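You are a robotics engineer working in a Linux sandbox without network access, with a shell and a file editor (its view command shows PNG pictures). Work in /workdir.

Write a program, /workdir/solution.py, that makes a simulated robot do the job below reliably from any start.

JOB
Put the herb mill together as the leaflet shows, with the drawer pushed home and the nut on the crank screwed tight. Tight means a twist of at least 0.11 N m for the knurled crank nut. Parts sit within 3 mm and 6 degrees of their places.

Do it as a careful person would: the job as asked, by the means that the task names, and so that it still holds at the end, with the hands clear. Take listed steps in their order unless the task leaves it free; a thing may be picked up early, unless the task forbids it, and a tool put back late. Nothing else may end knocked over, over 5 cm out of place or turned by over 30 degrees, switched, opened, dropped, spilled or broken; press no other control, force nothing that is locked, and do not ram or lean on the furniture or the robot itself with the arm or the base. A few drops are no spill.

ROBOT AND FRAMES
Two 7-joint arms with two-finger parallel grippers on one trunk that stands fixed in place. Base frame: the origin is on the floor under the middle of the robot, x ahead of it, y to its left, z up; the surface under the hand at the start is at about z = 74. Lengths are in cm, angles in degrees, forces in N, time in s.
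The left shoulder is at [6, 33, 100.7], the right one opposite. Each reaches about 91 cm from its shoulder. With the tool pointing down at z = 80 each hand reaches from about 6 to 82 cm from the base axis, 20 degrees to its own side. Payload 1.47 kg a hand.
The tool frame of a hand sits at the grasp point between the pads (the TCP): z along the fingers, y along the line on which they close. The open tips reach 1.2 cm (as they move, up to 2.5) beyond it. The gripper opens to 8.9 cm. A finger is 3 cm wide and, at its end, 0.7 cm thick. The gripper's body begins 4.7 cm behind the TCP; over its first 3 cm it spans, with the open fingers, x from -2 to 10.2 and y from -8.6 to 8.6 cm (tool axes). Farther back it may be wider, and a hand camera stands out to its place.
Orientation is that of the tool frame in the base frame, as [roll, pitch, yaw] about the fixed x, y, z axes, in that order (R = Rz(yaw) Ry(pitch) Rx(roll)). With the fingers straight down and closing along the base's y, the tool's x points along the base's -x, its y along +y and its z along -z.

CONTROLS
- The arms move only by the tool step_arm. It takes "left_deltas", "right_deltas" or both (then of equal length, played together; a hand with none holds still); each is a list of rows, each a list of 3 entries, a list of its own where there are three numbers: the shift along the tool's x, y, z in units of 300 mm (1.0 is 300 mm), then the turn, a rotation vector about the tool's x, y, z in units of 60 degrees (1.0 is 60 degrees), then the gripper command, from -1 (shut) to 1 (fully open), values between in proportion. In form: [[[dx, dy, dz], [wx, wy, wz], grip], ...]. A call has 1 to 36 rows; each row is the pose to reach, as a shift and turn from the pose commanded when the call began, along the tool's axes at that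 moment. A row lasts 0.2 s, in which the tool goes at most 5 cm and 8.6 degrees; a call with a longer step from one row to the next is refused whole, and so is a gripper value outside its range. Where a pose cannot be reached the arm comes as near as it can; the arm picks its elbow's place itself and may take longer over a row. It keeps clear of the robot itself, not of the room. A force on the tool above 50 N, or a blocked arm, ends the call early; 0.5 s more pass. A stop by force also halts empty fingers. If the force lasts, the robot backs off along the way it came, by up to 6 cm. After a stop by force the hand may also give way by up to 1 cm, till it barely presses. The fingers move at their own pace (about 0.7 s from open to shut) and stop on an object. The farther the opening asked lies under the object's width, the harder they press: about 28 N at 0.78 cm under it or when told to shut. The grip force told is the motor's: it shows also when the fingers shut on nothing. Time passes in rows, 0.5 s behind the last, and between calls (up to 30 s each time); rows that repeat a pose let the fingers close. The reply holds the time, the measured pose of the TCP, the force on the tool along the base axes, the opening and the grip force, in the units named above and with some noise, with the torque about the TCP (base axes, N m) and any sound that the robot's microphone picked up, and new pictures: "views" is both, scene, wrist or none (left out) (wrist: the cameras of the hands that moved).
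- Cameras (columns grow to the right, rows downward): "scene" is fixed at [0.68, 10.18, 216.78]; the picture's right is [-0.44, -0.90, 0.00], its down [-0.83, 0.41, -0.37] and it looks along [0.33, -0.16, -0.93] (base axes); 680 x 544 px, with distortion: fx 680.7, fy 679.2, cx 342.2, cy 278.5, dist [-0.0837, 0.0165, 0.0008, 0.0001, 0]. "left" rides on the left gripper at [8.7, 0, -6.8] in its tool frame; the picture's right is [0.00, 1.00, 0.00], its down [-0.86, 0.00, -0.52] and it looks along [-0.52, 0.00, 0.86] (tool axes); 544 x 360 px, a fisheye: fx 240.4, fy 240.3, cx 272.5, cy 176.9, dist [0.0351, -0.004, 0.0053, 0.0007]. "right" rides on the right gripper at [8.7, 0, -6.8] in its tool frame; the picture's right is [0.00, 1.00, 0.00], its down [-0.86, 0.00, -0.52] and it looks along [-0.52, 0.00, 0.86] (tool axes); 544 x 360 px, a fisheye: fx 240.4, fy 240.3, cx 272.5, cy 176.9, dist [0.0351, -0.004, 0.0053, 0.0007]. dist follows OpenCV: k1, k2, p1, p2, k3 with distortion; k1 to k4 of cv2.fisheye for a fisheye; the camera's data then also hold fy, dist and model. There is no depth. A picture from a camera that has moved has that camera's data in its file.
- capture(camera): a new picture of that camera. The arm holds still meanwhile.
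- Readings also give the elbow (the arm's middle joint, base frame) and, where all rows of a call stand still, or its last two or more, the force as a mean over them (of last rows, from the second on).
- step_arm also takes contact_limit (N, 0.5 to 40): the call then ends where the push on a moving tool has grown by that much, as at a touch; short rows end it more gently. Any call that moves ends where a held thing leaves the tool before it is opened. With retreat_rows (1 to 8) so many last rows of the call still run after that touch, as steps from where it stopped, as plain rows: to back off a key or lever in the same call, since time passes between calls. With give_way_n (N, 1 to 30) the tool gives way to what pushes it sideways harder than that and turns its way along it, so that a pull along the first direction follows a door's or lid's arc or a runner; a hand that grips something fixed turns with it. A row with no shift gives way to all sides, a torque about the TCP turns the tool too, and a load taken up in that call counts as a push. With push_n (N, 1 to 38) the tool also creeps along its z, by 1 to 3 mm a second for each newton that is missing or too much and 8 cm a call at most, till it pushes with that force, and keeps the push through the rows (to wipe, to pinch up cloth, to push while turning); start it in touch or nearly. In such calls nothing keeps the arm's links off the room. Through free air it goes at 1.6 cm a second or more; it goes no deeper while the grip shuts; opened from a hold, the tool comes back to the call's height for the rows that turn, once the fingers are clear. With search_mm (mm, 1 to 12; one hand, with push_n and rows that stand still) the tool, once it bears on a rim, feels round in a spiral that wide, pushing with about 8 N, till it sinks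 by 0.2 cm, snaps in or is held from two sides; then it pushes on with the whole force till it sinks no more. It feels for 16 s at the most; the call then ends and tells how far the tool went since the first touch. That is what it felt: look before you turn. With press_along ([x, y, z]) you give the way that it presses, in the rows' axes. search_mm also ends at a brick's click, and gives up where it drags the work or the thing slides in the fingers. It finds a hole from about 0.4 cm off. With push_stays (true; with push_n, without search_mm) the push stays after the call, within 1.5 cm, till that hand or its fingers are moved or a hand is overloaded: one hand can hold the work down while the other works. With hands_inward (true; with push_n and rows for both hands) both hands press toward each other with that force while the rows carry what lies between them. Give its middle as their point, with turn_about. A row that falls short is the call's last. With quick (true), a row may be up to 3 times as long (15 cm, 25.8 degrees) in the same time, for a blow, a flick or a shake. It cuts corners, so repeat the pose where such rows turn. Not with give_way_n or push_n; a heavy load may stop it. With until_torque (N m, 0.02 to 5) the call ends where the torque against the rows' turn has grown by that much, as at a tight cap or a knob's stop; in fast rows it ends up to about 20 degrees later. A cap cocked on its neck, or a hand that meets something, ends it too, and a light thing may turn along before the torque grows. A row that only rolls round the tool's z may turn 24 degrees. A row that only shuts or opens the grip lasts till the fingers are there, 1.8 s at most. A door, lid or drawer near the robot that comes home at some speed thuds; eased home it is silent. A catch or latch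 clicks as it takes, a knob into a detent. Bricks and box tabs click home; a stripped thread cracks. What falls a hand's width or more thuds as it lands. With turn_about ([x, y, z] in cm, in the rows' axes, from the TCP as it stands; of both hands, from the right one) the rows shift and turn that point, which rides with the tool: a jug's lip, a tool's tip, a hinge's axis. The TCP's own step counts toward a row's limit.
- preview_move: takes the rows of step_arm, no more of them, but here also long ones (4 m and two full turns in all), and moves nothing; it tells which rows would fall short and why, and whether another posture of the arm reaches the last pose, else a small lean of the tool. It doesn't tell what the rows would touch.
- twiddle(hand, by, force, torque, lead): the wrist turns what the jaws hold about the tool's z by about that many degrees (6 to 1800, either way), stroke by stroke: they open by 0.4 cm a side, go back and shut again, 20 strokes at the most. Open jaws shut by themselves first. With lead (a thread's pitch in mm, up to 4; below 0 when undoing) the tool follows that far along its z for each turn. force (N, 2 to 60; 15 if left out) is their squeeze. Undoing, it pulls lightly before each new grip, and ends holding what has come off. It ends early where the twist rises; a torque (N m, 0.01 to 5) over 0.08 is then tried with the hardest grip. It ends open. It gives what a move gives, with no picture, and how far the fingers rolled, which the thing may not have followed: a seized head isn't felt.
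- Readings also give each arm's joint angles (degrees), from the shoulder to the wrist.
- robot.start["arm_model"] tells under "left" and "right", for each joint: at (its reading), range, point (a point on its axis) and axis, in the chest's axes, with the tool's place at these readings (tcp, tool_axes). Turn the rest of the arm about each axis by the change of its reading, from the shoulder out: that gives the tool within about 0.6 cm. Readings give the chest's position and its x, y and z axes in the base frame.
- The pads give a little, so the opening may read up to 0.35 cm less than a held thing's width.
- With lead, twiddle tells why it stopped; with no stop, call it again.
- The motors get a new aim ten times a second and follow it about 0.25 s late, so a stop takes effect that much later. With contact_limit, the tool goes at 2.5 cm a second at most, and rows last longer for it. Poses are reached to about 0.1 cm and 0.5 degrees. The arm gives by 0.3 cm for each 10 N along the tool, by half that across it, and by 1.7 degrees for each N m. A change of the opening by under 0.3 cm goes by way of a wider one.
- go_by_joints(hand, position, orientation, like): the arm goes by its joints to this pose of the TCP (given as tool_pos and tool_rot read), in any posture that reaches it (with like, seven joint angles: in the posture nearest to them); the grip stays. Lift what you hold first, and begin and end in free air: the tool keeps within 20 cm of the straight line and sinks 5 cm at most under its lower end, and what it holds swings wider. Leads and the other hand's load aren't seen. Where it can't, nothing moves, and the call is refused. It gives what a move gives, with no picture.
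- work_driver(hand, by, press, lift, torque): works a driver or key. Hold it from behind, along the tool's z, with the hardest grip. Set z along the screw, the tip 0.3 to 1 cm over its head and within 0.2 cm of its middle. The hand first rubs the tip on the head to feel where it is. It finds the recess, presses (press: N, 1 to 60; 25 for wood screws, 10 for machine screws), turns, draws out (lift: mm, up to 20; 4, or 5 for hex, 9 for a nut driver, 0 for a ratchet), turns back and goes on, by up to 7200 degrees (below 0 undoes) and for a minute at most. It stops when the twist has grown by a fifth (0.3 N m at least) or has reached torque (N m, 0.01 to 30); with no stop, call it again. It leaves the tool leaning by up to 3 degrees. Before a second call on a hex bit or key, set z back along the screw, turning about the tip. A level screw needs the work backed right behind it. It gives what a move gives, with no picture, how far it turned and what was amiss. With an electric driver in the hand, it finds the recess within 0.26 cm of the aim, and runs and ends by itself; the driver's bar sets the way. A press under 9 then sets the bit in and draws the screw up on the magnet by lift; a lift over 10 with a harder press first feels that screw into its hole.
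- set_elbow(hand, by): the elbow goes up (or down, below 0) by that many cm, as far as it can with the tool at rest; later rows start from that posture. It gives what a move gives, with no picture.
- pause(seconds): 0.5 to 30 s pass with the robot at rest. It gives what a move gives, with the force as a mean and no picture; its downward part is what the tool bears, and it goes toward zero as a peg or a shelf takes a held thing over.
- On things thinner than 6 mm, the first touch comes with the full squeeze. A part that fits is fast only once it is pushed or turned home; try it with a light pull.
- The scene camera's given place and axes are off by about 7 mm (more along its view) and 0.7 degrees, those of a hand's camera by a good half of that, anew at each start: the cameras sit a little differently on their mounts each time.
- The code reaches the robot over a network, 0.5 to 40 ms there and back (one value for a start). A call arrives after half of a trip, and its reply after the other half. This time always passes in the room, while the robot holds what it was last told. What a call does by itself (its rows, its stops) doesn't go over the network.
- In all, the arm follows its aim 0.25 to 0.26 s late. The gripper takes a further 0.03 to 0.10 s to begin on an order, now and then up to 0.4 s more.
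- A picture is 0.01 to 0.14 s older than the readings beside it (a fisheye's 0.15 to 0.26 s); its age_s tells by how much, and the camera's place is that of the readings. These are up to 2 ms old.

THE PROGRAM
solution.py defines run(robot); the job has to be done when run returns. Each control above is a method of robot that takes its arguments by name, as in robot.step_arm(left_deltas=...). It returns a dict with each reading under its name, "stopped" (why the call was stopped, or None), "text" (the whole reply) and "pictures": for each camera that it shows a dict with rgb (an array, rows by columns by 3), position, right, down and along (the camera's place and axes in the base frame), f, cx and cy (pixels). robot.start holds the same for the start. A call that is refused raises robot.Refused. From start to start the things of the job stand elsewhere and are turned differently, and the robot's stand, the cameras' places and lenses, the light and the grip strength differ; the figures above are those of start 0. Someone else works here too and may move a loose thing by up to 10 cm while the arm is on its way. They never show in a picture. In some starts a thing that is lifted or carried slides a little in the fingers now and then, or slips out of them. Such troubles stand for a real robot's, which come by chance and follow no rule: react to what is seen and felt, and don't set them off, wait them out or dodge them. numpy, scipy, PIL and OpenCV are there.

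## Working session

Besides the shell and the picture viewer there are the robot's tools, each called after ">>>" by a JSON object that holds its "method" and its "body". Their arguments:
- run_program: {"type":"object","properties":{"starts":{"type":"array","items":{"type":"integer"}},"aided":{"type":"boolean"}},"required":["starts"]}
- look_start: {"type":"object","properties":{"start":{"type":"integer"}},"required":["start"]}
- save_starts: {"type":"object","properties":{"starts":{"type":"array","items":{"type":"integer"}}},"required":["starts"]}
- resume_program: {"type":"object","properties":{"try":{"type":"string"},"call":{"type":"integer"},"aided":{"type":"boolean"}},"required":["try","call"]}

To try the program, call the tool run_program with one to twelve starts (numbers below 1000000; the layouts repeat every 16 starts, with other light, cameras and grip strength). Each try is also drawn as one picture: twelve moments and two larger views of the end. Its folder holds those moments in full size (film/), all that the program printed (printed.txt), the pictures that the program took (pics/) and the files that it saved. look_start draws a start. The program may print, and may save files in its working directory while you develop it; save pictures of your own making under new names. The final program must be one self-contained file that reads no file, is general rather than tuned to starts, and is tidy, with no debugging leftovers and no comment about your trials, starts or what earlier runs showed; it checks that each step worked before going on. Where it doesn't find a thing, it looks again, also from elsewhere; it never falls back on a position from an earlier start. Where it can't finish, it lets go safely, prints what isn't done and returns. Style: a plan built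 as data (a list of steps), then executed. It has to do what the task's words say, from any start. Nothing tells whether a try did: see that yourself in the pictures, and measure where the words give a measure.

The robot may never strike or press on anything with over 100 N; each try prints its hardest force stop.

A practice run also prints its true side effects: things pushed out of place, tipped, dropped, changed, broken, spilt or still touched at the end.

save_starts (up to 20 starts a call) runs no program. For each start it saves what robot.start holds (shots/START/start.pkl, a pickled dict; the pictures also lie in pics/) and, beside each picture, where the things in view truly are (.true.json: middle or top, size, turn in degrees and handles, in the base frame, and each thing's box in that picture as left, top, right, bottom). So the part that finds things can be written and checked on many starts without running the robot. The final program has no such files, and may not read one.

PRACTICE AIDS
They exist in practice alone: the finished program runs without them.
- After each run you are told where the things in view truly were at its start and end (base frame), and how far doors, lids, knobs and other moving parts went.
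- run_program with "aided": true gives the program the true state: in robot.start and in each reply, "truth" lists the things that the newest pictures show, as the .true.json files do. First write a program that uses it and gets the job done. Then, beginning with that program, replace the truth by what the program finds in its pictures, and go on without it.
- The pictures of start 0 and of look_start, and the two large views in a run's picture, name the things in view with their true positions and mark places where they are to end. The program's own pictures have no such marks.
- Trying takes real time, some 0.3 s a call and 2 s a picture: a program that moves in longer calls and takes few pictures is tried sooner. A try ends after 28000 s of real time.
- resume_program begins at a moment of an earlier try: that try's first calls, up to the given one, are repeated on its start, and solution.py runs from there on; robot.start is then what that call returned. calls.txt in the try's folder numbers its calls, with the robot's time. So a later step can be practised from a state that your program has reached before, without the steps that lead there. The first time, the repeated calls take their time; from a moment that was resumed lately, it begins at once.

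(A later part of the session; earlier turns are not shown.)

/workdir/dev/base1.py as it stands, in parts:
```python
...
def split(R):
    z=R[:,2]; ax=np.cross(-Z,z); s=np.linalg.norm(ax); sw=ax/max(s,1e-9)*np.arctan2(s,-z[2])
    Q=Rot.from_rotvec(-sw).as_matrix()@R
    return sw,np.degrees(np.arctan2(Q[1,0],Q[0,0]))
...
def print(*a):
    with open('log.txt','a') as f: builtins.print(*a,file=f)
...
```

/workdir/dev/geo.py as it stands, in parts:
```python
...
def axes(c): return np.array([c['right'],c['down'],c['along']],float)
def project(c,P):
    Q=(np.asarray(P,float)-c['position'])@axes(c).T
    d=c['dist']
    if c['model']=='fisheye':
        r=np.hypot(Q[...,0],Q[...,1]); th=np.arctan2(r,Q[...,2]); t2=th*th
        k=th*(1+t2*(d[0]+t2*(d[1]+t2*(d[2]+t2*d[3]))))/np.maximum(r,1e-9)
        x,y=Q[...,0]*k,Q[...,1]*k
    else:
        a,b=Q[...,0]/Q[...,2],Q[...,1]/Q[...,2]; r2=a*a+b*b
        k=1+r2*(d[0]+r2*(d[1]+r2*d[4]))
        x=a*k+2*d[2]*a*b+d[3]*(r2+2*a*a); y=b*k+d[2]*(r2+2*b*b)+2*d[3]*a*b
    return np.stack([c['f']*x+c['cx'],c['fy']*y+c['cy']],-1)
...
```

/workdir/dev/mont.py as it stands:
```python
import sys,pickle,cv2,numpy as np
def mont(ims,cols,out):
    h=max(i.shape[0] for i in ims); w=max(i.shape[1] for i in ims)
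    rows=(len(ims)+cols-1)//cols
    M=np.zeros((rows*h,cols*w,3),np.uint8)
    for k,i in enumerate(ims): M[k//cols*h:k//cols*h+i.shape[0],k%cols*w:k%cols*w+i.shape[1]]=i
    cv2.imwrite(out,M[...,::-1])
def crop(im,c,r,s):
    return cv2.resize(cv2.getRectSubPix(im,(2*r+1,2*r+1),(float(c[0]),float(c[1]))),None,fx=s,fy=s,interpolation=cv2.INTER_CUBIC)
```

```bash
cd /workdir; cat $(ls -d runs/* | tail -1)/log.txt | cut -c1-250
```

```text
dict_keys(['stopped', 'text', 'taken', 'truth', 'pictures']) taken
   !! ['left hand out of reach, approached as far as the arm can: row 6 (row 6: the arm is stretched; short by 0.9 cm and 2.0 degrees)']
   !! ['right hand out of reach, approached as far as the arm can: row 6 (row 6: the arm is stretched; short by 0.5 cm and 1.0 degrees)']
ring burr: t=82.0 p=[44.19  8.55 76.86] e=[-0.01  0.05  0.06] rot=[-179.8, 0.1, 173.4] F=[-0.1, 0.0, 0.0] T=[-0.01, 0.01, 0.0] w=7.03 gf=0.1 []
shut: t=83.3 p=[44.19  8.54 76.86] e=[-0.01  0.04  0.06] rot=[-179.7, 0.1, 173.4] F=[-0.5, 0.3, 0.1] T=[-0.03, -0.01, 0.0] w=4.54 gf=27.3 []
lift: t=84.4 p=[44.21  8.54 79.82] e=[0.01 0.04 0.02] rot=[-179.7, 0.1, 173.4] F=[0.6, 0.3, -1.0] T=[-0.01, 0.01, 0.04] w=4.54 gf=26.6 []
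   truth ring burr [44.1, 6.1, 101.9] -110.0 1 [100.8, 103.1]
back: t=126.3 p=[44.26  8.49 77.1 ] e=[0. 0. 0.] rot=[-179.9, -0.1, 172.8] F=[0.0, 0.1, 0.7] T=[0.05, -0.01, 0.0] w=4.54 gf=27.1 ['stopped in row 15 (left hand): the force on the tool changed by as much as was asked']
   truth ring burr [44.2, 8.5, 75.1] -7.0 0 [74.0, 76.2]
brass hopper: t=159.7 p=[45.6  -3.61 79.36] e=[ 0.   -0.01 -0.04] rot=[-179.6, 0.2, 160.0] F=[1.5, 1.0, 0.8] T=[-0.01, 0.03, 0.01] w=7.99 gf=0.0 ['hardest press of base, trunk or arm so far: 31 N', 'stops so far: 1']
shut: t=161.3 p=[45.61 -3.64 79.38] e=[ 0.01 -0.04 -0.02] rot=[-179.8, 0.1, 160.0] F=[-0.1, -0.2, 0.1] T=[-0.03, -0.01, 0.02] w=5.99 gf=27.0 ['hardest press of base, trunk or arm so far: 31 N', 'stops so far: 1']
lift: t=162.4 p=[45.52 -3.68 82.33] e=[-0.08 -0.08 -0.07] rot=[-179.8, 0.0, 159.9] F=[-0.3, 0.6, -2.0] T=[0.03, -0.01, 0.01] w=5.99 gf=26.4 ['hardest press of base, trunk or arm so far: 31 N', 'stops so far: 1']
   truth brass hopper [44.0, -6.0, 101.4] 165.0 1 [98.6, 104.2]
back: t=203.4 p=[45.68 -3.61 79.49] e=[ 0.08 -0.01  0.09] rot=[179.7, -0.3, 159.9] F=[-0.6, 0.2, -0.8] T=[0.02, -0.02, -0.01] w=5.99 gf=26.6 ['the left forearm leant on something, up to 17 N', 'hardest press of base, trunk or arm so far: 79 N', 'stop
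   truth brass hopper [45.6, -3.5, 76.8] 35.0 0 [74.0, 79.6]
knurled crank nut: t=238.6 p=[ 51.08 -14.09  76.72] e=[-0.02  0.01 -0.08] rot=[-179.9, -0.3, 150.1] F=[0.1, -0.6, 0.2] T=[0.01, -0.03, 0.0] w=5.0 gf=0.0 ['the left forearm leant on something, up to 11 N', 'hardest press of base, trunk or arm so far: 
shut: t=240.0 p=[ 51.09 -14.04  76.71] e=[-0.01  0.06 -0.09] rot=[-179.9, -0.3, 150.1] F=[0.4, -0.1, 0.0] T=[0.0, 0.03, 0.02] w=2.78 gf=26.9 ['the left forearm leant on something, up to 11 N', 'hardest press of base, trunk or arm so far: 79 N', 'stop
lift: t=241.1 p=[ 51.06 -14.07  79.83] e=[-0.04  0.03  0.03] rot=[-179.9, -0.3, 150.1] F=[0.6, -0.9, -0.1] T=[0.0, -0.02, 0.0] w=2.78 gf=26.9 ['the left forearm leant on something, up to 14 N', 'hardest press of base, trunk or arm so far: 79 N', 'sto
   truth knurled crank nut [44.1, -5.9, 102.2] 107.0 1 [101.2, 103.1]
back: t=281.1 p=[ 51.08 -14.19  76.88] e=[-0.02 -0.09  0.08] rot=[-179.5, -0.1, 150.0] F=[0.2, 0.3, -0.7] T=[-0.03, 0.01, -0.03] w=2.78 gf=27.1 ['the left forearm leant on something, up to 6 N', 'hardest press of base, trunk or arm so far: 108 N', 's
   truth knurled crank nut [51.0, -14.2, 74.9] -34.0 0 [74.0, 75.8]
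hopper cover: t=314.1 p=[ 53.51 -38.94  78.4 ] e=[ 0.11 -0.04  0.  ] rot=[179.9, 0.0, 0.0] F=[-0.4, -0.5, -0.3] T=[0.02, 0.04, -0.01] w=4.96 gf=0.0 ['hardest press of base, trunk or arm so far: 108 N', 'stops so far: 3']
shut: t=315.4 p=[ 53.52 -38.93  78.44] e=[ 0.12 -0.03  0.04] rot=[179.9, -0.1, 0.0] F=[-0.7, 0.0, 0.4] T=[0.01, -0.06, 0.01] w=2.54 gf=27.0 ['hardest press of base, trunk or arm so far: 108 N', 'stops so far: 3']
lift: t=316.5 p=[ 53.43 -38.79  81.38] e=[ 0.03  0.11 -0.02] rot=[179.9, -0.1, 0.0] F=[-0.3, 1.0, -0.3] T=[0.0, 0.0, -0.03] w=2.54 gf=27.0 ['hardest press of base, trunk or arm so far: 108 N', 'stops so far: 3']
   truth hopper cover [43.8, -5.9, 100.8] 170.0 1 [99.5, 102.1]
back: t=384.8 p=[ 53.   -36.94  79.16] e=[0. 0. 0.] rot=[180.0, -0.4, 0.3] F=[0.5, -0.4, -0.1] T=[-0.01, 0.0, -0.01] w=2.51 gf=27.2 ['the left forearm leant on something, up to 48 N', 'hardest press of base, trunk or arm so far: 108 N', 'stops so far
   truth hopper cover [52.9, -37.0, 76.0] -119.0 0 [74.8, 77.2]
burr spindle: t=408.3 p=[67.82 19.69 86.38] e=[ 0.02 -0.01 -0.02] rot=[-179.9, 0.5, -12.0] F=[-0.3, 0.3, 0.2] T=[-0.01, -0.02, 0.02] w=2.96 gf=0.0 ['hardest press of base, trunk or arm so far: 108 N', 'stops so far: 6']
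shut: t=409.4 p=[67.82 19.7  86.39] e=[ 0.02  0.   -0.01] rot=[-180.0, 0.5, -12.0] F=[1.0, -0.2, 0.3] T=[-0.01, 0.01, 0.05] w=1.18 gf=27.3 ['hardest press of base, trunk or arm so far: 108 N', 'stops so far: 6']
lift: t=410.5 p=[67.74 19.65 89.41] e=[-0.06 -0.05  0.01] rot=[-179.9, 0.5, -12.0] F=[-0.8, -0.7, -2.1] T=[0.01, 0.01, 0.02] w=1.18 gf=26.8 ['hardest press of base, trunk or arm so far: 108 N', 'stops so far: 6']
   truth burr spindle [44.1, 6.0, 99.2] -20.0 1 [92.7, 105.6]
back: t=442.4 p=[67.88 19.73 86.45] e=[0.08 0.03 0.05] rot=[-179.9, -0.1, -11.7] F=[-0.9, 0.9, -0.1] T=[0.03, 0.01, -0.01] w=1.18 gf=26.9 ['hardest press of base, trunk or arm so far: 108 N', 'stops so far: 6']
   truth burr spindle [67.9, 19.8, 81.4] -109.0 0 [75.0, 87.9]
powder drawer: t=467.3 p=[67.64 30.64 78.63] e=[ 0.04 -0.06 -0.07] rot=[179.8, 0.2, 17.9] F=[0.6, 0.4, 0.6] T=[0.0, -0.03, 0.02] w=8.86 gf=0.1 ['hardest press of base, trunk or arm so far: 108 N', 'stops so far: 7']
shut: t=469.1 p=[67.63 30.66 78.65] e=[ 0.03 -0.04 -0.05] rot=[179.8, 0.3, 18.0] F=[-0.5, 0.0, 0.6] T=[0.0, 0.01, 0.0] w=5.59 gf=26.5 ['hardest press of base, trunk or arm so far: 108 N', 'stops so far: 7']
lift: t=470.2 p=[67.6  30.71 81.69] e=[ 0.    0.01 -0.01] rot=[179.9, 0.2, 18.0] F=[-0.2, 0.7, -0.9] T=[-0.04, 0.04, -0.01] w=5.59 gf=27.1 ['hardest press of base, trunk or arm so far: 108 N', 'stops so far: 7']
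   truth powder drawer [67.3, 30.8, 77.0] -72.0 0 [74.8, 79.2]
back: t=499.7 p=[67.7  30.71 81.02] e=[0. 0. 0.] rot=[-179.9, 0.3, 18.0] F=[0.0, 0.8, 0.9] T=[0.01, -0.02, 0.05] w=0.01 gf=21.1 ['hardest press of base, trunk or arm so far: 108 N', 'stops so far: 7', 'stopped in row 7 (left hand): the force on the t
   truth powder drawer [63.3, 24.1, 77.0] -73.0 0 [74.8, 79.2]
```

```bash
cd /workdir; grep -v capture runs/006_start3/calls.txt | tail -18 | cut -c1-200; python3 -c "
import sys; sys.path.insert(0,'dev')
from mont import *; from geo import *
S=pickle.load(open('runs/006_start3/shots.pkl','rb'))
print([(i,s['tag']) for i,s in enumerate(S) if ' ' in s['tag'] and s['tag'].split()[-1] in ('open','held','side')])
ims=[]
for n,r in (('ring burr',44),('brass hopper',58),('knurled crank nut',28),('hopper cover',50),('burr spindle',90)):
  for t in ('side','side2','under'):
    c=[s for s in S if s['tag']==n+' '+t][0]
    ims.append(cv2.resize(crop(c['rgb'],project(c,np.array(c['truth'][n]['centre'])),r,1)[::-1,::-1],(330,330),interpolation=cv2.INTER_CUBIC))
ims=[ims[3*j+i] for i in range(3) for j in range(5)]
mont([(255*(i/255.)**0.75).astype(np.uint8) for i in ims],5,'/tmp/a.png')
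for s in S[-8:]: print(s['tag'],s['truth']['powder drawer']['centre'],s['tool'][0],s['width'])
"
```

```text
231 467.3 s step_arm
233 469.1 s step_arm
235 470.2 s step_arm
236 472.3 s step_arm
238 477.3 s step_arm
239 478.4 s step_arm
241 480.6 s step_arm
243 482.9 s step_arm
245 485.2 s step_arm
246 486.1 s step_arm
247 491.1 s step_arm
248 494.6 s step_arm
249 495.7 s step_arm
250 496.8 s step_arm
251 497.9 s step_arm
252 499.7 s step_arm
253 501.2 s step_arm
255 505.2 s step_arm
[(17, 'ring burr open'), (19, 'ring burr held'), (20, 'ring burr side'), (28, 'brass hopper open'), (30, 'brass hopper held'), (31, 'brass hopper side'), (39, 'knurled crank nut open'), (41, 'knurled crank nut held'), (42, 'knurled crank nut side'), (50, 'hopper cover open'), (52, 'hopper cover held'), (53, 'hopper cover side'), (61, 'burr spindle open'), (63, 'burr spindle held'), (64, 'burr spindle side'), (72, 'powder drawer open'), (74, 'powder drawer held'), (75, 'powder drawer side')]
powder drawer [67.6, 30.7, 77.0] [63.79 30.9  87.88] 8.86
powder drawer open [67.6, 30.7, 77.0] [67.64 30.64 78.63] 8.86
powder drawer shut [67.6, 30.7, 77.0] [67.63 30.66 78.65] 5.59
powder drawer held [67.3, 30.8, 77.0] [ 63.43  26.3  100.75] 0.01
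powder drawer side [67.3, 30.8, 77.0] [ 43.81  -3.27 107.66] 4.96
powder drawer side2 [67.3, 30.8, 77.0] [ 43.85  -3.37 107.67] 4.96
powder drawer under [67.3, 30.8, 77.0] [ 43.84  -3.36 107.69] 4.96
powder drawer back [63.3, 24.1, 77.0] [67.71 30.68 81.02] 8.85
```

View /tmp/a.png

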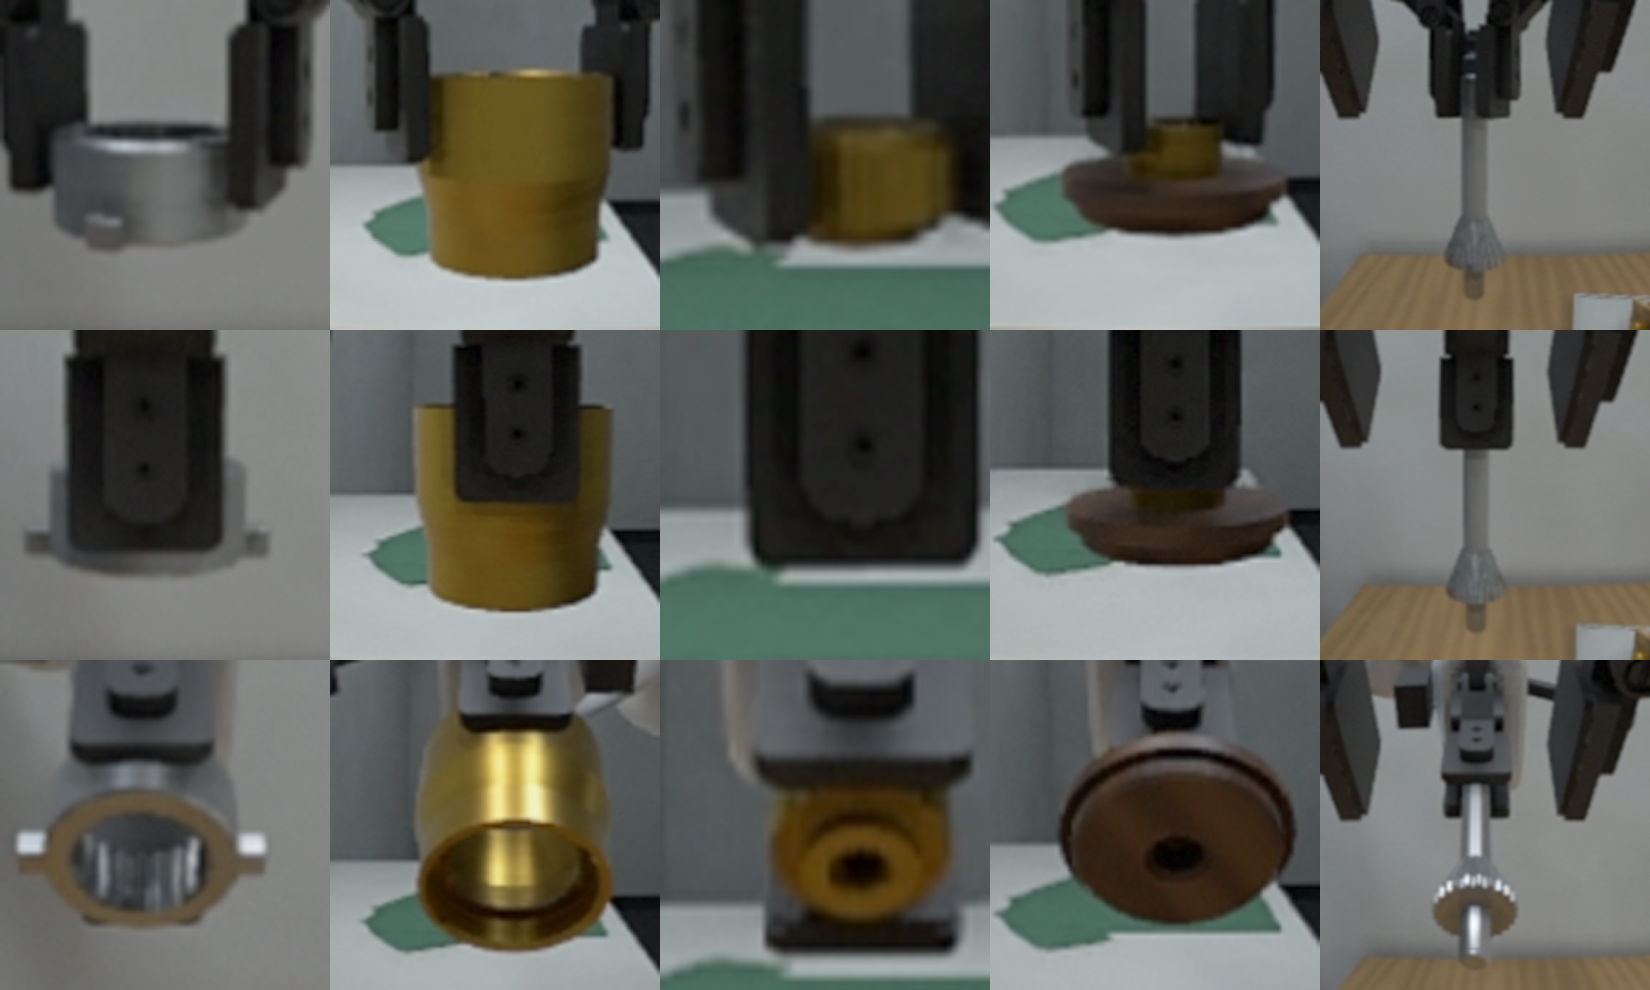

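```bash
cd /workdir/dev && cat > fit0.py <<'EOF'
import numpy as np, cv2, pickle
from scipy.spatial.transform import Rotation as Rot
from scipy.optimize import least_squares
import geo
np.set_printoptions(precision=3,suppress=True,linewidth=170)
def Rz(a): return Rot.from_euler('z', a, degrees=True).as_matrix()
NOM=np.array([[0,1,0],[-0.8558,0,-0.5173],[-0.5173,0,0.8558]]); NOMP=np.array([8.68,0,-6.76])
def cam(c,m,usetool=False):
    A=geo.axes(c); p=np.array(c['position'])
    if usetool: t,R=c['tool']; A=NOM@R.T; p=t+R@NOMP
    A2=Rot.from_rotvec(np.radians(m[3:])).as_matrix()@A
    d=dict(c); d['position']=p+A.T@m[:3]; d['right'],d['down'],d['along']=A2
    return d
class Lathe:
    def __init__(s,outer,inner=(),at=(0,0,0),R=np.eye(3),gap=0):
        s.o=np.array(outer,float); s.i=np.array(inner,float).reshape(-1,2); s.at=np.array(at,float); s.R=R; s.gap=gap
    def inside(s,P,m=0.03):
        Q=(P-s.at)@s.R; r=np.hypot(Q[...,0],Q[...,1]); z=Q[...,2]
        k=(z>s.o[0,1]+m)&(z<s.o[-1,1]-m)&(r<np.interp(z,s.o[:,1],s.o[:,0])-m)
        if len(s.i): k&=r>np.interp(z,s.i[:,1],s.i[:,0],0-1,0-1)+m
        if s.gap: k&=np.abs(Q[...,1])>s.gap+m
        return k
    def edges(s,eye,n=None):
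        P=[];T=[]
        for r,z in np.vstack([s.o,s.i]):
            a=(np.arange(40)+.5)/40*2*np.pi; 
            if s.gap: a=a[np.abs(np.sin(a))>0.2]
            P.append(np.c_[r*np.cos(a),r*np.sin(a),a*0+z]); T.append(np.c_[-np.sin(a),np.cos(a),a*0])
        e=(eye-s.at)@s.R
        for (r0,z0),(r1,z1) in zip(s.o[:-1],s.o[1:]):
            if z1-z0<0.05: continue
            k=(r1-r0)/(z1-z0); c=np.clip((r0+k*(e[2]-z0))/np.hypot(e[0],e[1]),-1,1); t=(np.arange(10)+.5)[:,None]/10
            for sg in (1,-1):
                a=np.arctan2(e[1],e[0])+sg*np.arccos(c); A=np.array([r0*np.cos(a),r0*np.sin(a),z0]); B=np.array([r1*np.cos(a),r1*np.sin(a),z1])
                P.append(A+t*(B-A)); T.append(np.tile((B-A)/np.linalg.norm(B-A)*(abs(c)<1),(10,1)))
        return np.vstack(P)@s.R.T+s.at,np.vstack(T)@s.R.T
class Box:
    def __init__(s,x,y,z,n=12):
        f=lambda v:(-v,v) if np.isscalar(v) else v
        s.lo,s.hi=np.array([f(x),f(y),f(z)],float).T; s.n=n
    def inside(s,P,m=0.03): return np.all((P>s.lo+m)&(P<s.hi-m),-1)
    def edges(s,eye):
        P=[];T=[]
        for a in range(3):
            n=s.n if (s.hi-s.lo)[a]>0.4*(s.hi-s.lo).max() else 4
            t=(np.arange(n)+.5)/n
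            for u in (s.lo,s.hi):
                for v in (s.lo,s.hi):
                    p=np.zeros((n,3)); p[:,a]=s.lo[a]+t*(s.hi-s.lo)[a]; p[:,(a+1)%3]=u[(a+1)%3]; p[:,(a+2)%3]=v[(a+2)%3]
                    P.append(p); T.append(np.tile(np.eye(3)[a],(n,1)))
        return np.vstack(P),np.vstack(T)
def edges(model,eye):
    E=[s.edges(eye) for s in model]; return np.vstack([e[0] for e in E]),np.vstack([e[1] for e in E])
STEPS=np.r_[0.12:6:0.12,6:16:0.4]
def visible(model,P,eye):
    d=eye-P; d/=np.linalg.norm(d,axis=1,keepdims=True); Q=P[:,None]+d[:,None]*STEPS[:,None]
    hid=np.zeros(len(P),bool)
    for s in model: hid|=s.inside(Q).any(1)
    return ~hid
def tip(w): return float(np.interp(w,[0.35,1.46,3,4.5,6,7.46,8.89],[2.48,2.54,2.5,2.35,2.1,1.74,1.24]))
def fingers(w): return [Box(1.7,tuple(sorted((s*(w/2-0.1),s*(w/2+1.3)))),(-6,tip(w)+0.15)) for s in (1,-1)]
def sample(c,model,p,R):
    eye=(c['position']-p)@R; P,T=edges(model,eye); ok=visible(model,P,eye)&(np.linalg.norm(T,axis=1)>0.5)
    W=P@R.T+p
    if 'tool' in c:
        tp,tR=c['tool']; ok&=visible(fingers(c['width']),(W-tp)@tR,(c['position']-tp)@tR)
    u=geo.project(c,W); t=geo.project(c,W+0.01*T@R.T)-u; L=np.linalg.norm(t,axis=1)+1e-9
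    ok&=(u[:,0]>8)&(u[:,0]<c['rgb'].shape[1]-8)&(u[:,1]>8)&(u[:,1]<c['rgb'].shape[0]-(40 if 'tool' in c else 8))&(L>0.02)
    t/=L[:,None]
    return np.where(ok)[0],u[ok],np.c_[-t[:,1],t[:,0]][ok]
def search(c,u,n,L):
    if 'f32' not in c: c['f32']=cv2.GaussianBlur(c['rgb'].astype(np.float32),(0,0),0.6)
    s=np.arange(-L-1,L+1.01,0.5); t=np.c_[n[:,1],-n[:,0]]; pr=0
    for k in (-1,0,1):
        q=(u[:,None]+n[:,None]*s[:,None]+k*t[:,None]).astype(np.float32); pr=pr+cv2.remap(c['f32'],q[...,0],q[...,1],cv2.INTER_CUBIC)/3
    d=np.linalg.norm(pr[:,2:]-pr[:,:-2],axis=2); s=s[1:-1]
    g=d/(pr.mean((1,2))[:,None]+25)
    pk=(d[:,1:-1]>=d[:,2:])&(d[:,1:-1]>d[:,:-2])
    sc=np.minimum(g[:,1:-1],0.25)**0.7*np.exp(-0.5*(s[1:-1]/(0.6*L))**2)*pk
    i=sc.argmax(1)+1; r=np.arange(len(u)); a,b,cc=d[r,i-1],d[r,i],d[r,i+1]
    off=s[i]+0.25*(a-cc)/np.minimum(a-2*b+cc,-1e-6)
    w=np.clip((g[r,i]-0.04)/0.12,0,1)*(sc.max(1)>0)
    return np.where(w>0,off,0),w
def fit(shots,build,x0,Ls=(8,5,3,2,2),prior=None,verbose=True):
    """build(x,shot)->(camera,model,p,R)"""
    x=np.array(x0,float); x0=x.copy()
    for L in Ls:
        M=[]
        for s in shots:
            c,model,p,R=build(x,s); i,u,n=sample(c,model,p,R)
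            if not len(i): continue
            off,w=search(c,u,n,L); k=w>0; M.append((s,i[k],(u+n*off[:,None])[k],n[k],w[k]))
        def res(x):
            out=[]
            for s,i,tg,n,w in M:
                c,model,p,R=build(x,s); P=edges(model,(c['position']-p)@R)[0][i]
                out.append(((geo.project(c,P@R.T+p)-tg)*n).sum(1)*w)
            return np.concatenate(out)
        for _ in range(2):
            r=res(x); J=np.array([(res(x+1e-3*e)-r)/1e-3 for e in np.eye(len(x))]).T; dx=np.zeros(len(x))
            for _ in range(6):
                W=1/(1+((r+J@dx)/(0.2*L))**2); lam=np.ones(len(x))*0.5 if prior is None else 0.3/np.array(prior)**2
                H=J.T@(J*W[:,None])+np.diag(lam); dx=np.linalg.solve(H,-J.T@(W*r)-lam*(x-x0))
            x=x+dx
    r=res(x)
    if verbose: print('n',len(r),'median|r|',np.median(np.abs(r)).round(3),'rms',np.sqrt(np.mean(np.minimum(r*r,1))).round(3))
    return x
def overlay(c,model,p,R,size=400,draw=True,gamma=0.7):
    i,u,n=sample(c,model,p,R); lo,hi=u.min(0),u.max(0); ctr=np.round((lo+hi)/2); r=int((hi-lo).max()/2+8); k=size/(2*r+1)
    im=cv2.resize(cv2.getRectSubPix(c['rgb'],(2*r+1,2*r+1),tuple(map(float,ctr))),(size,size),interpolation=cv2.INTER_CUBIC)
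    im=(255*(im/255.)**gamma).astype(np.uint8)
    if draw:
        for q in (u-ctr+r+0.5)*k-0.5: cv2.circle(im,(int(round(q[0]*8)),int(round(q[1]*8))),8,(0,255,0),-1,cv2.LINE_AA,3)
    return im
def rectify(c,o,ex,ey,xr,yr,res=0.025,gamma=0.7):
    X,Y=np.meshgrid(np.arange(xr[0],xr[1],res),np.arange(yr[1],yr[0],-res))
    u=geo.project(c,o+X[...,None]*ex+Y[...,None]*ey).astype(np.float32)
    im=(255*(cv2.remap(c['rgb'],u[...,0],u[...,1],cv2.INTER_CUBIC)/255.)**gamma).astype(np.uint8)
    for x in range(int(np.ceil(xr[0])),int(xr[1])+1):
        for y in range(int(np.ceil(yr[0])),int(yr[1])+1): cv2.circle(im,(int(round((x-xr[0])/res)),int(round((yr[1]-y)/res))),2 if x and y else 3,(0,255,0),-1)
    return im
EOF
cat > m1.py <<'EOF'
from fit0 import *; from mont import mont
def body(d):
    return [Box(6.6,6.6,(0,d[0])),Box(d[1],d[1],(d[0],d[2])),Box(d[3],d[3],(d[2],9.0),24),Lathe([(d[4],9.0),(d[4],9.7)],[(d[5],9.0),(d[5],9.7)],gap=.4),Lathe([(d[6],9.0)])]
D=[1.0,5.2,7.2,5.6,2.78,2.33,0.55]
out={}
ims=[]
for run,hand in (('006_start3','left'),('006_start3','right'),('004_start12','left'),('003_start2','right')):
    S=[s for s in pickle.load(open(f'../runs/{run}/shots.pkl','rb')) if s['tag']=='herb mill body' and s['cam']==hand]
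    t=S[0]['truth']['herb mill body']
    for usetool in (True,False):
        b=lambda x,s:(cam(s,x[:6],usetool),body(x[10:]),np.r_[x[6:9]],Rz(x[9]))
        x=np.r_[np.zeros(6),t['centre'][:2],74,t['yaw'],D]
        x=fit(S,b,x,(12,8,5),prior=[.5]*6+[1,1,.1,2]+[0.01]*7,verbose=False)
        x=fit(S,b,x,(5,3,2,2),prior=[.5]*6+[1,1,.3,2]+[0.3]*7)
        print(run,hand,usetool,x[:6],x[6:10],t['centre'],t['yaw'],x[10:])
    out[run,hand]=x
    ims+=[overlay(*b(x,s)) for s in (S[0],S[-1])]
pickle.dump(out,open('cal.pkl','wb'))
mont(ims,4,'/tmp/a.png')
EOF
time python3 m1.py
```

```text
n 2358 median|r| 0.367 rms 0.541
006_start3 left True [ 0.609 -0.077 -0.377  0.405 -0.018 -1.163] [ 58.534  -1.29   73.973 -86.682] [58.5, -1.3, 78.8] -86.0 [1.206 5.257 7.528 5.545 2.493 2.442 0.577]
n 2361 median|r| 0.339 rms 0.546
006_start3 left False [ 0.644 -0.036 -0.3    0.223  0.05  -1.259] [ 58.626  -1.326  73.893 -86.916] [58.5, -1.3, 78.8] -86.0 [1.146 5.241 7.609 5.541 2.49  2.473 0.573]
n 2374 median|r| 0.341 rms 0.538
006_start3 right True [-0.612  0.241 -0.066  0.135 -0.42   1.634] [ 58.526  -1.312  73.922 -83.661] [58.5, -1.3, 78.8] -86.0 [1.059 5.216 7.823 5.507 2.467 2.462 0.555]
n 2373 median|r| 0.38 rms 0.54
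006_start3 right False [-0.582  0.187 -0.057  0.172 -0.432  1.578] [ 58.526  -1.341  73.87  -83.802] [58.5, -1.3, 78.8] -86.0 [1.035 5.211 7.791 5.497 2.465 2.455 0.553]
n 2729 median|r| 0.401 rms 0.583
004_start12 left True [-0.078  0.04   0.62   0.425  0.343  0.001] [ 44.996  -0.44   73.953 -58.272] [45.0, -0.4, 78.8] -58.0 [1.238 5.249 7.282 5.554 2.491 2.481 0.549]
n 2712 median|r| 0.374 rms 0.564
004_start12 left False [-0.151  0.022  0.686  0.358  0.144  0.233] [ 44.928  -0.361  73.876 -58.061] [45.0, -0.4, 78.8] -58.0 [1.091 5.235 7.345 5.55  2.489 2.481 0.537]
n 2627 median|r| 0.438 rms 0.609
003_start2 right True [-0.209  0.003  0.336  0.238  0.552 -0.256] [60.447  0.155 73.531 81.483] [60.5, 0.1, 78.8] 82.0 [1.575 5.25  7.524 5.534 2.483 2.479 0.548]
n 2669 median|r| 0.428 rms 0.613
003_start2 right False [-0.281  0.004  0.259  0.296  0.366 -0.021] [60.435  0.124 73.541 81.674] [60.5, 0.1, 78.8] 82.0 [1.54  5.265 7.519 5.56  2.489 2.485 0.557]
real	0m49.807s
user	0m48.618s
sys	0m0.802s
```

View /tmp/a.png

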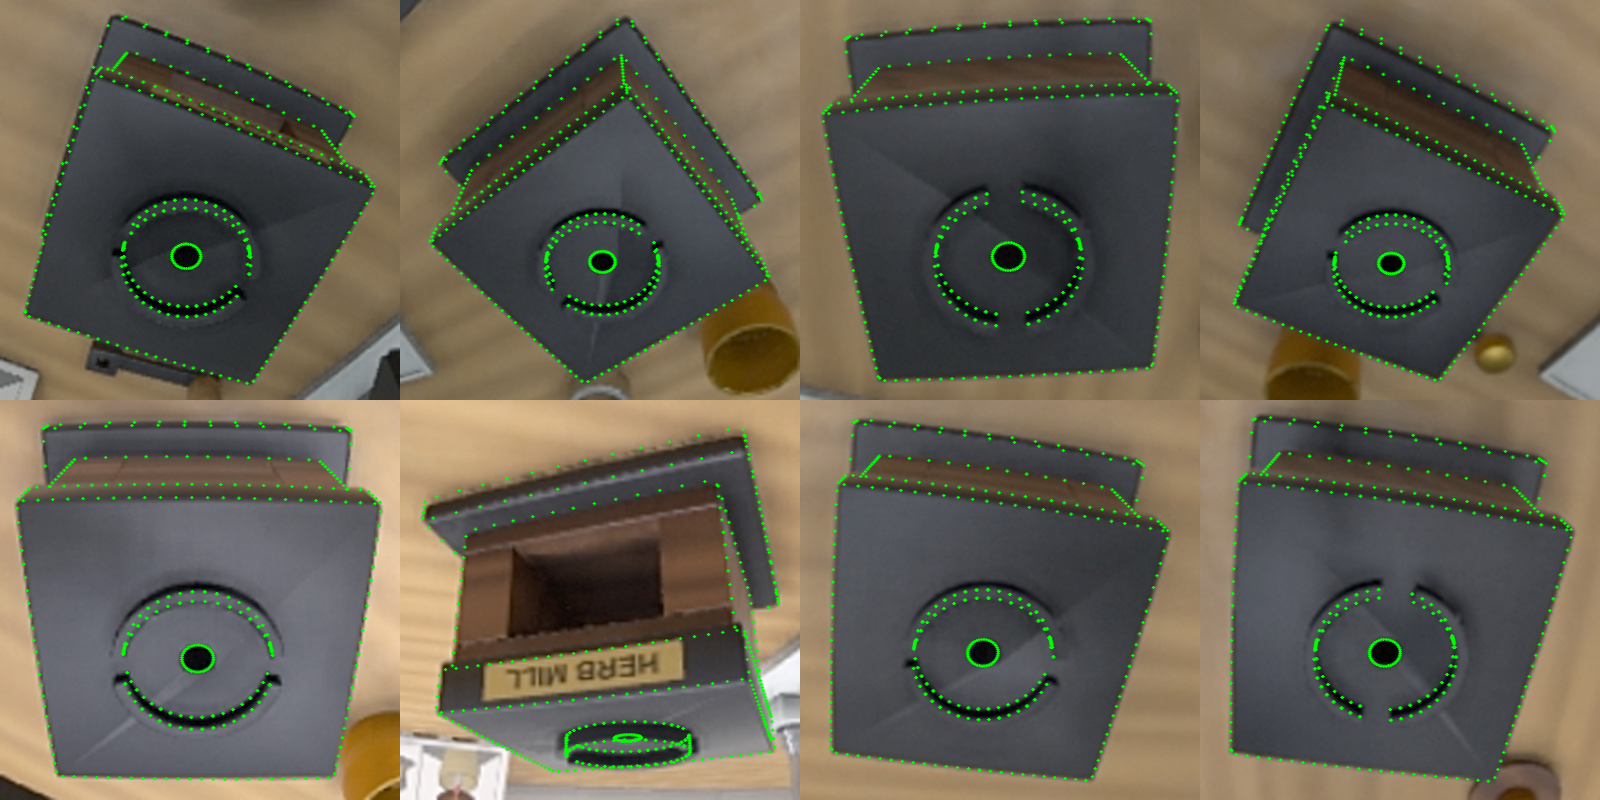

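```bash
cd /workdir/dev && cat > m2.py <<'EOF'
from fit0 import *; from mont import mont
def body(d):
    return [Box(d[0],d[0],(9.0,9.0),24),Lathe([(d[1],9.0)])]
occ=None
out={}
def top(s):
    return s
for run,hand in (('006_start3','left'),('006_start3','right'),('004_start12','left'),('003_start2','right')):
    S=[s for s in pickle.load(open(f'../runs/{run}/shots.pkl','rb')) if s['tag'] in('herb mill body','collar') and s['cam']==hand]
    t=S[0]['truth']['herb mill body']; x1=pickle.load(open('cal.pkl','rb'))[run,hand]
    for usetool in (True,False):
        b=lambda x,s:(cam(s,x[:6],usetool),body(x[10:]),np.r_[x[6:9]],Rz(x[9]))
        x=np.r_[x1[:6],t['centre'][:2],74,t['yaw'],5.55,.55]
        if run=='006_start3': x[:6]=[0.5,-0.03,-.3,.2,0,-.6] if hand=='left' else [-.25,.19,0,.17,0,-.3]
        x=fit(S,b,x,(6,4,3,2,2),prior=[1]*6+[1,1,.001,.02]+[0.3]*2)
        print(run,hand,usetool,x[:6],x[6:10],t['centre'],t['yaw'],x[10:])
        out[run,hand,usetool]=x
pickle.dump(out,open('cal2.pkl','wb'))
x=out['004_start12','left',False]; S=pickle.load(open(f'../runs/004_start12/shots.pkl','rb')); R=Rz(x[9]); o=x[6:9]
ims=[rectify(cam(S[12],x[:6]),o-R[:,1]*5.25,R[:,0],R[:,2],(-7,7),(-2,12),gamma=.5),rectify(cam(S[13],x[:6]),o-R[:,1]*5.25,R[:,0],R[:,2],(-7,7),(-2,12),gamma=.5),rectify(cam(S[11],x[:6]),o+[0,0,9.7],R[:,0],R[:,1],(-3.5,3.5),(-3.5,3.5),res=0.0125)]
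mont(ims,3,'/tmp/a.png')
EOF
time python3 m2.py
```

```text
n 1488 median|r| 0.219 rms 0.39
006_start3 left True [ 0.606 -0.161  0.313  0.6   -0.005 -0.436] [ 58.535  -1.299  74.    -86.008] [58.5, -1.3, 78.8] -86.0 [5.359 0.558]
n 1488 median|r| 0.259 rms 0.415
006_start3 left False [ 0.63  -0.145  0.279  0.528  0.027 -0.356] [ 58.628  -1.335  74.    -86.013] [58.5, -1.3, 78.8] -86.0 [5.359 0.562]
n 1476 median|r| 0.213 rms 0.425
006_start3 right True [-0.491  0.071  0.84   0.557 -0.048 -0.439] [ 58.523  -1.311  74.    -85.985] [58.5, -1.3, 78.8] -86.0 [5.245 0.537]
n 1468 median|r| 0.233 rms 0.442
006_start3 right False [-0.478  0.082  0.651  0.487 -0.109 -0.421] [ 58.519  -1.347  74.    -85.986] [58.5, -1.3, 78.8] -86.0 [5.278 0.539]
n 2270 median|r| 0.286 rms 0.489
004_start12 left True [-0.234 -0.066  0.866  0.722 -0.114  0.171] [ 44.997  -0.445  74.    -57.994] [45.0, -0.4, 78.8] -58.0 [5.466 0.561]
n 2260 median|r| 0.293 rms 0.477
004_start12 left False [-0.182 -0.084  0.927  0.732  0.037  0.228] [ 44.933  -0.363  73.999 -57.983] [45.0, -0.4, 78.8] -58.0 [5.439 0.556]
n 1603 median|r| 0.383 rms 0.582
003_start2 right True [-0.356  0.415 -4.96   0.457  0.393  0.24 ] [60.518 -0.002 74.    81.998] [60.5, 0.1, 78.8] 82.0 [6.879 0.651]
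n 1660 median|r| 0.401 rms 0.603
003_start2 right False [-0.41   0.271 -3.203  0.586  0.201  0.209] [60.48   0.029 74.    81.997] [60.5, 0.1, 78.8] 82.0 [6.399 0.609]
real	0m14.619s
user	0m13.660s
sys	0m0.636s
```

View /tmp/a.png

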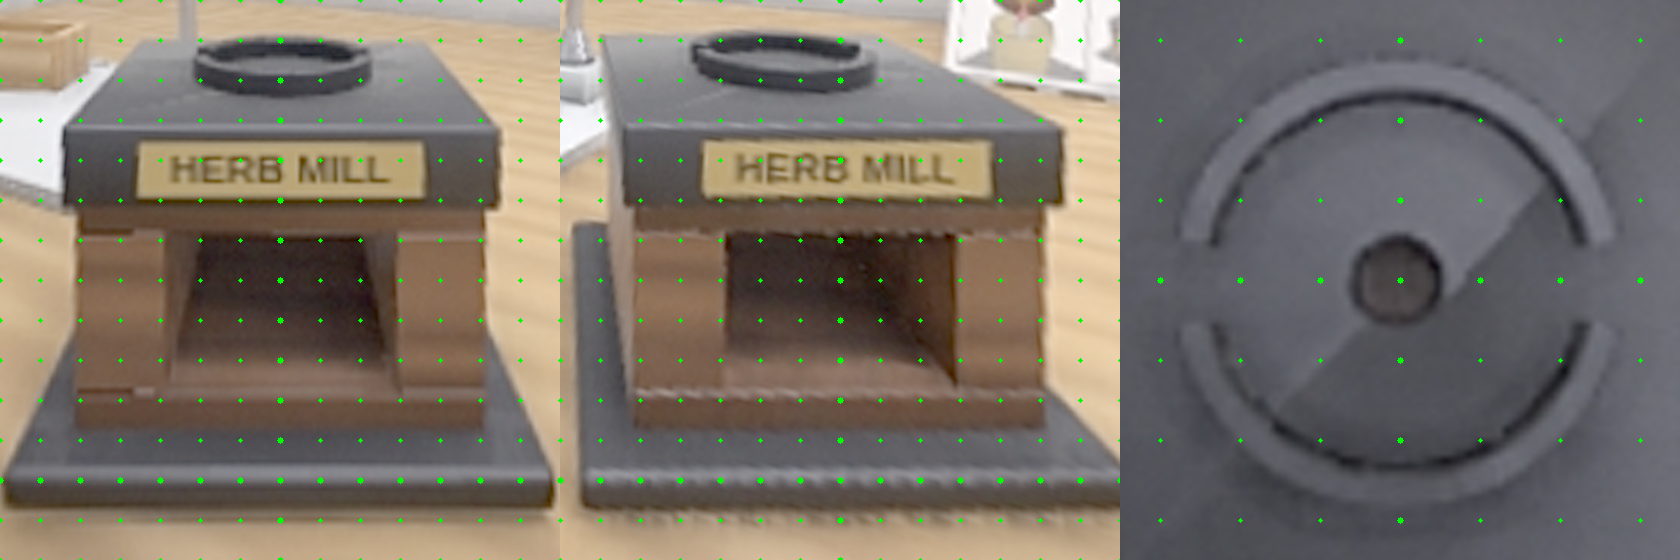

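```bash
cd /workdir/dev && cat > m3.py <<'EOF'
from fit0 import *; from mont import mont
def body(d):
    return [Box(6.6,6.6,(0,d[0])),Box(d[1],d[1],(d[0],d[2])),Box(d[3],d[3],(d[2],9.0),24),Lathe([(d[4],9.0)])]
D=[1.2,5.15,7.0,5.45,0.55]
A=pickle.load(open(f'../runs/006_start3/shots.pkl','rb')); t=A[1]['truth']['herb mill body']; out={}; ims=[]
for hand in ('left','right'):
    S=[s for s in A if s['cam']==hand and s['tag'].split()[-1] not in ('side','side2','under','held','shut','back')]
    S=[s for s in S if np.linalg.norm(s['position']-t['centre'])<32]
    x1=pickle.load(open('cal2.pkl','rb'))['006_start3',hand,True]
    b=lambda x,s:(cam(s,x[:6],True),body(x[10:]),np.r_[x[6:9]],Rz(x[9]))
    x=np.r_[x1[:10],D]; x[2]-=0.3 if hand=='left' else 0.7
    x=fit(S,b,x,(5,4,3,2,2),prior=[1]*6+[1,1,.1,1]+[0.3]*5)
    print(hand,len(S),x[:6],x[6:10],t['centre'],t['yaw'],x[10:])
    b2=lambda x,s:(cam(s,x[:6],False),body(x[10:]),np.r_[x[6:9]],Rz(x[9]))
    x2=fit(S,b2,x,(3,2,2),prior=[1]*6+[1,1,.1,1]+[0.3]*5); print('  campos',x2)
    out[hand]=x
pickle.dump(out,open('cal3.pkl','wb'))
def sideview(n,tag,h,xr,yr,res):
    c=[s for s in A if s['tag']==n+' '+tag][0]; c=cam(c,out[c['cam']][:6],True)
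    o=np.array(c['truth'][n]['centre'])-[0,0,h/2]; d=o-c['position']; d[2]=0; d/=np.linalg.norm(d)
    return rectify(c,o,np.cross(d,[0,0,1]),np.array([0,0,1.]),xr,yr,res)
mont([sideview('ring burr','side2',2.2,(-3.5,3.5),(-2,5),.0125),sideview('brass hopper','side',5.6,(-3.5,3.5),(-1,6),.0125),sideview('hopper cover','side',2.4,(-3.5,3.5),(-2,5),.0125),
 sideview('burr spindle','side2',12.9,(-3.5,3.5),(-1,6),.0125),sideview('knurled crank nut','side',1.8,(-3.5,3.5),(-2,5),.0125)],3,'/tmp/a.png')
EOF
time python3 m3.py
```

```text
n 2363 median|r| 0.344 rms 0.542
left 12 [ 0.435 -0.008 -0.033  0.197 -0.497 -0.265] [ 58.532  -1.313  74.01  -85.705] [58.5, -1.3, 78.8] -86.0 [1.22  5.17  6.995 5.447 0.538]
n 2364 median|r| 0.398 rms 0.555
  campos [  0.45   -0.042  -0.026   0.226  -0.492  -0.116  58.621  -1.343  73.969 -85.61    1.222   5.165   6.988   5.446   0.551]
n 2814 median|r| 0.348 rms 0.566
right 16 [-0.345  0.185  0.165  0.178  0.34   0.108] [ 58.529  -1.309  73.926 -85.564] [58.5, -1.3, 78.8] -86.0 [1.21  5.164 6.991 5.444 0.549]
n 2804 median|r| 0.354 rms 0.562
  campos [ -0.318   0.163   0.109   0.219   0.343   0.275  58.519  -1.335  73.929 -85.5     1.221   5.167   6.986   5.445   0.542]
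real	0m25.277s
user	0m23.264s
sys	0m1.127s
```

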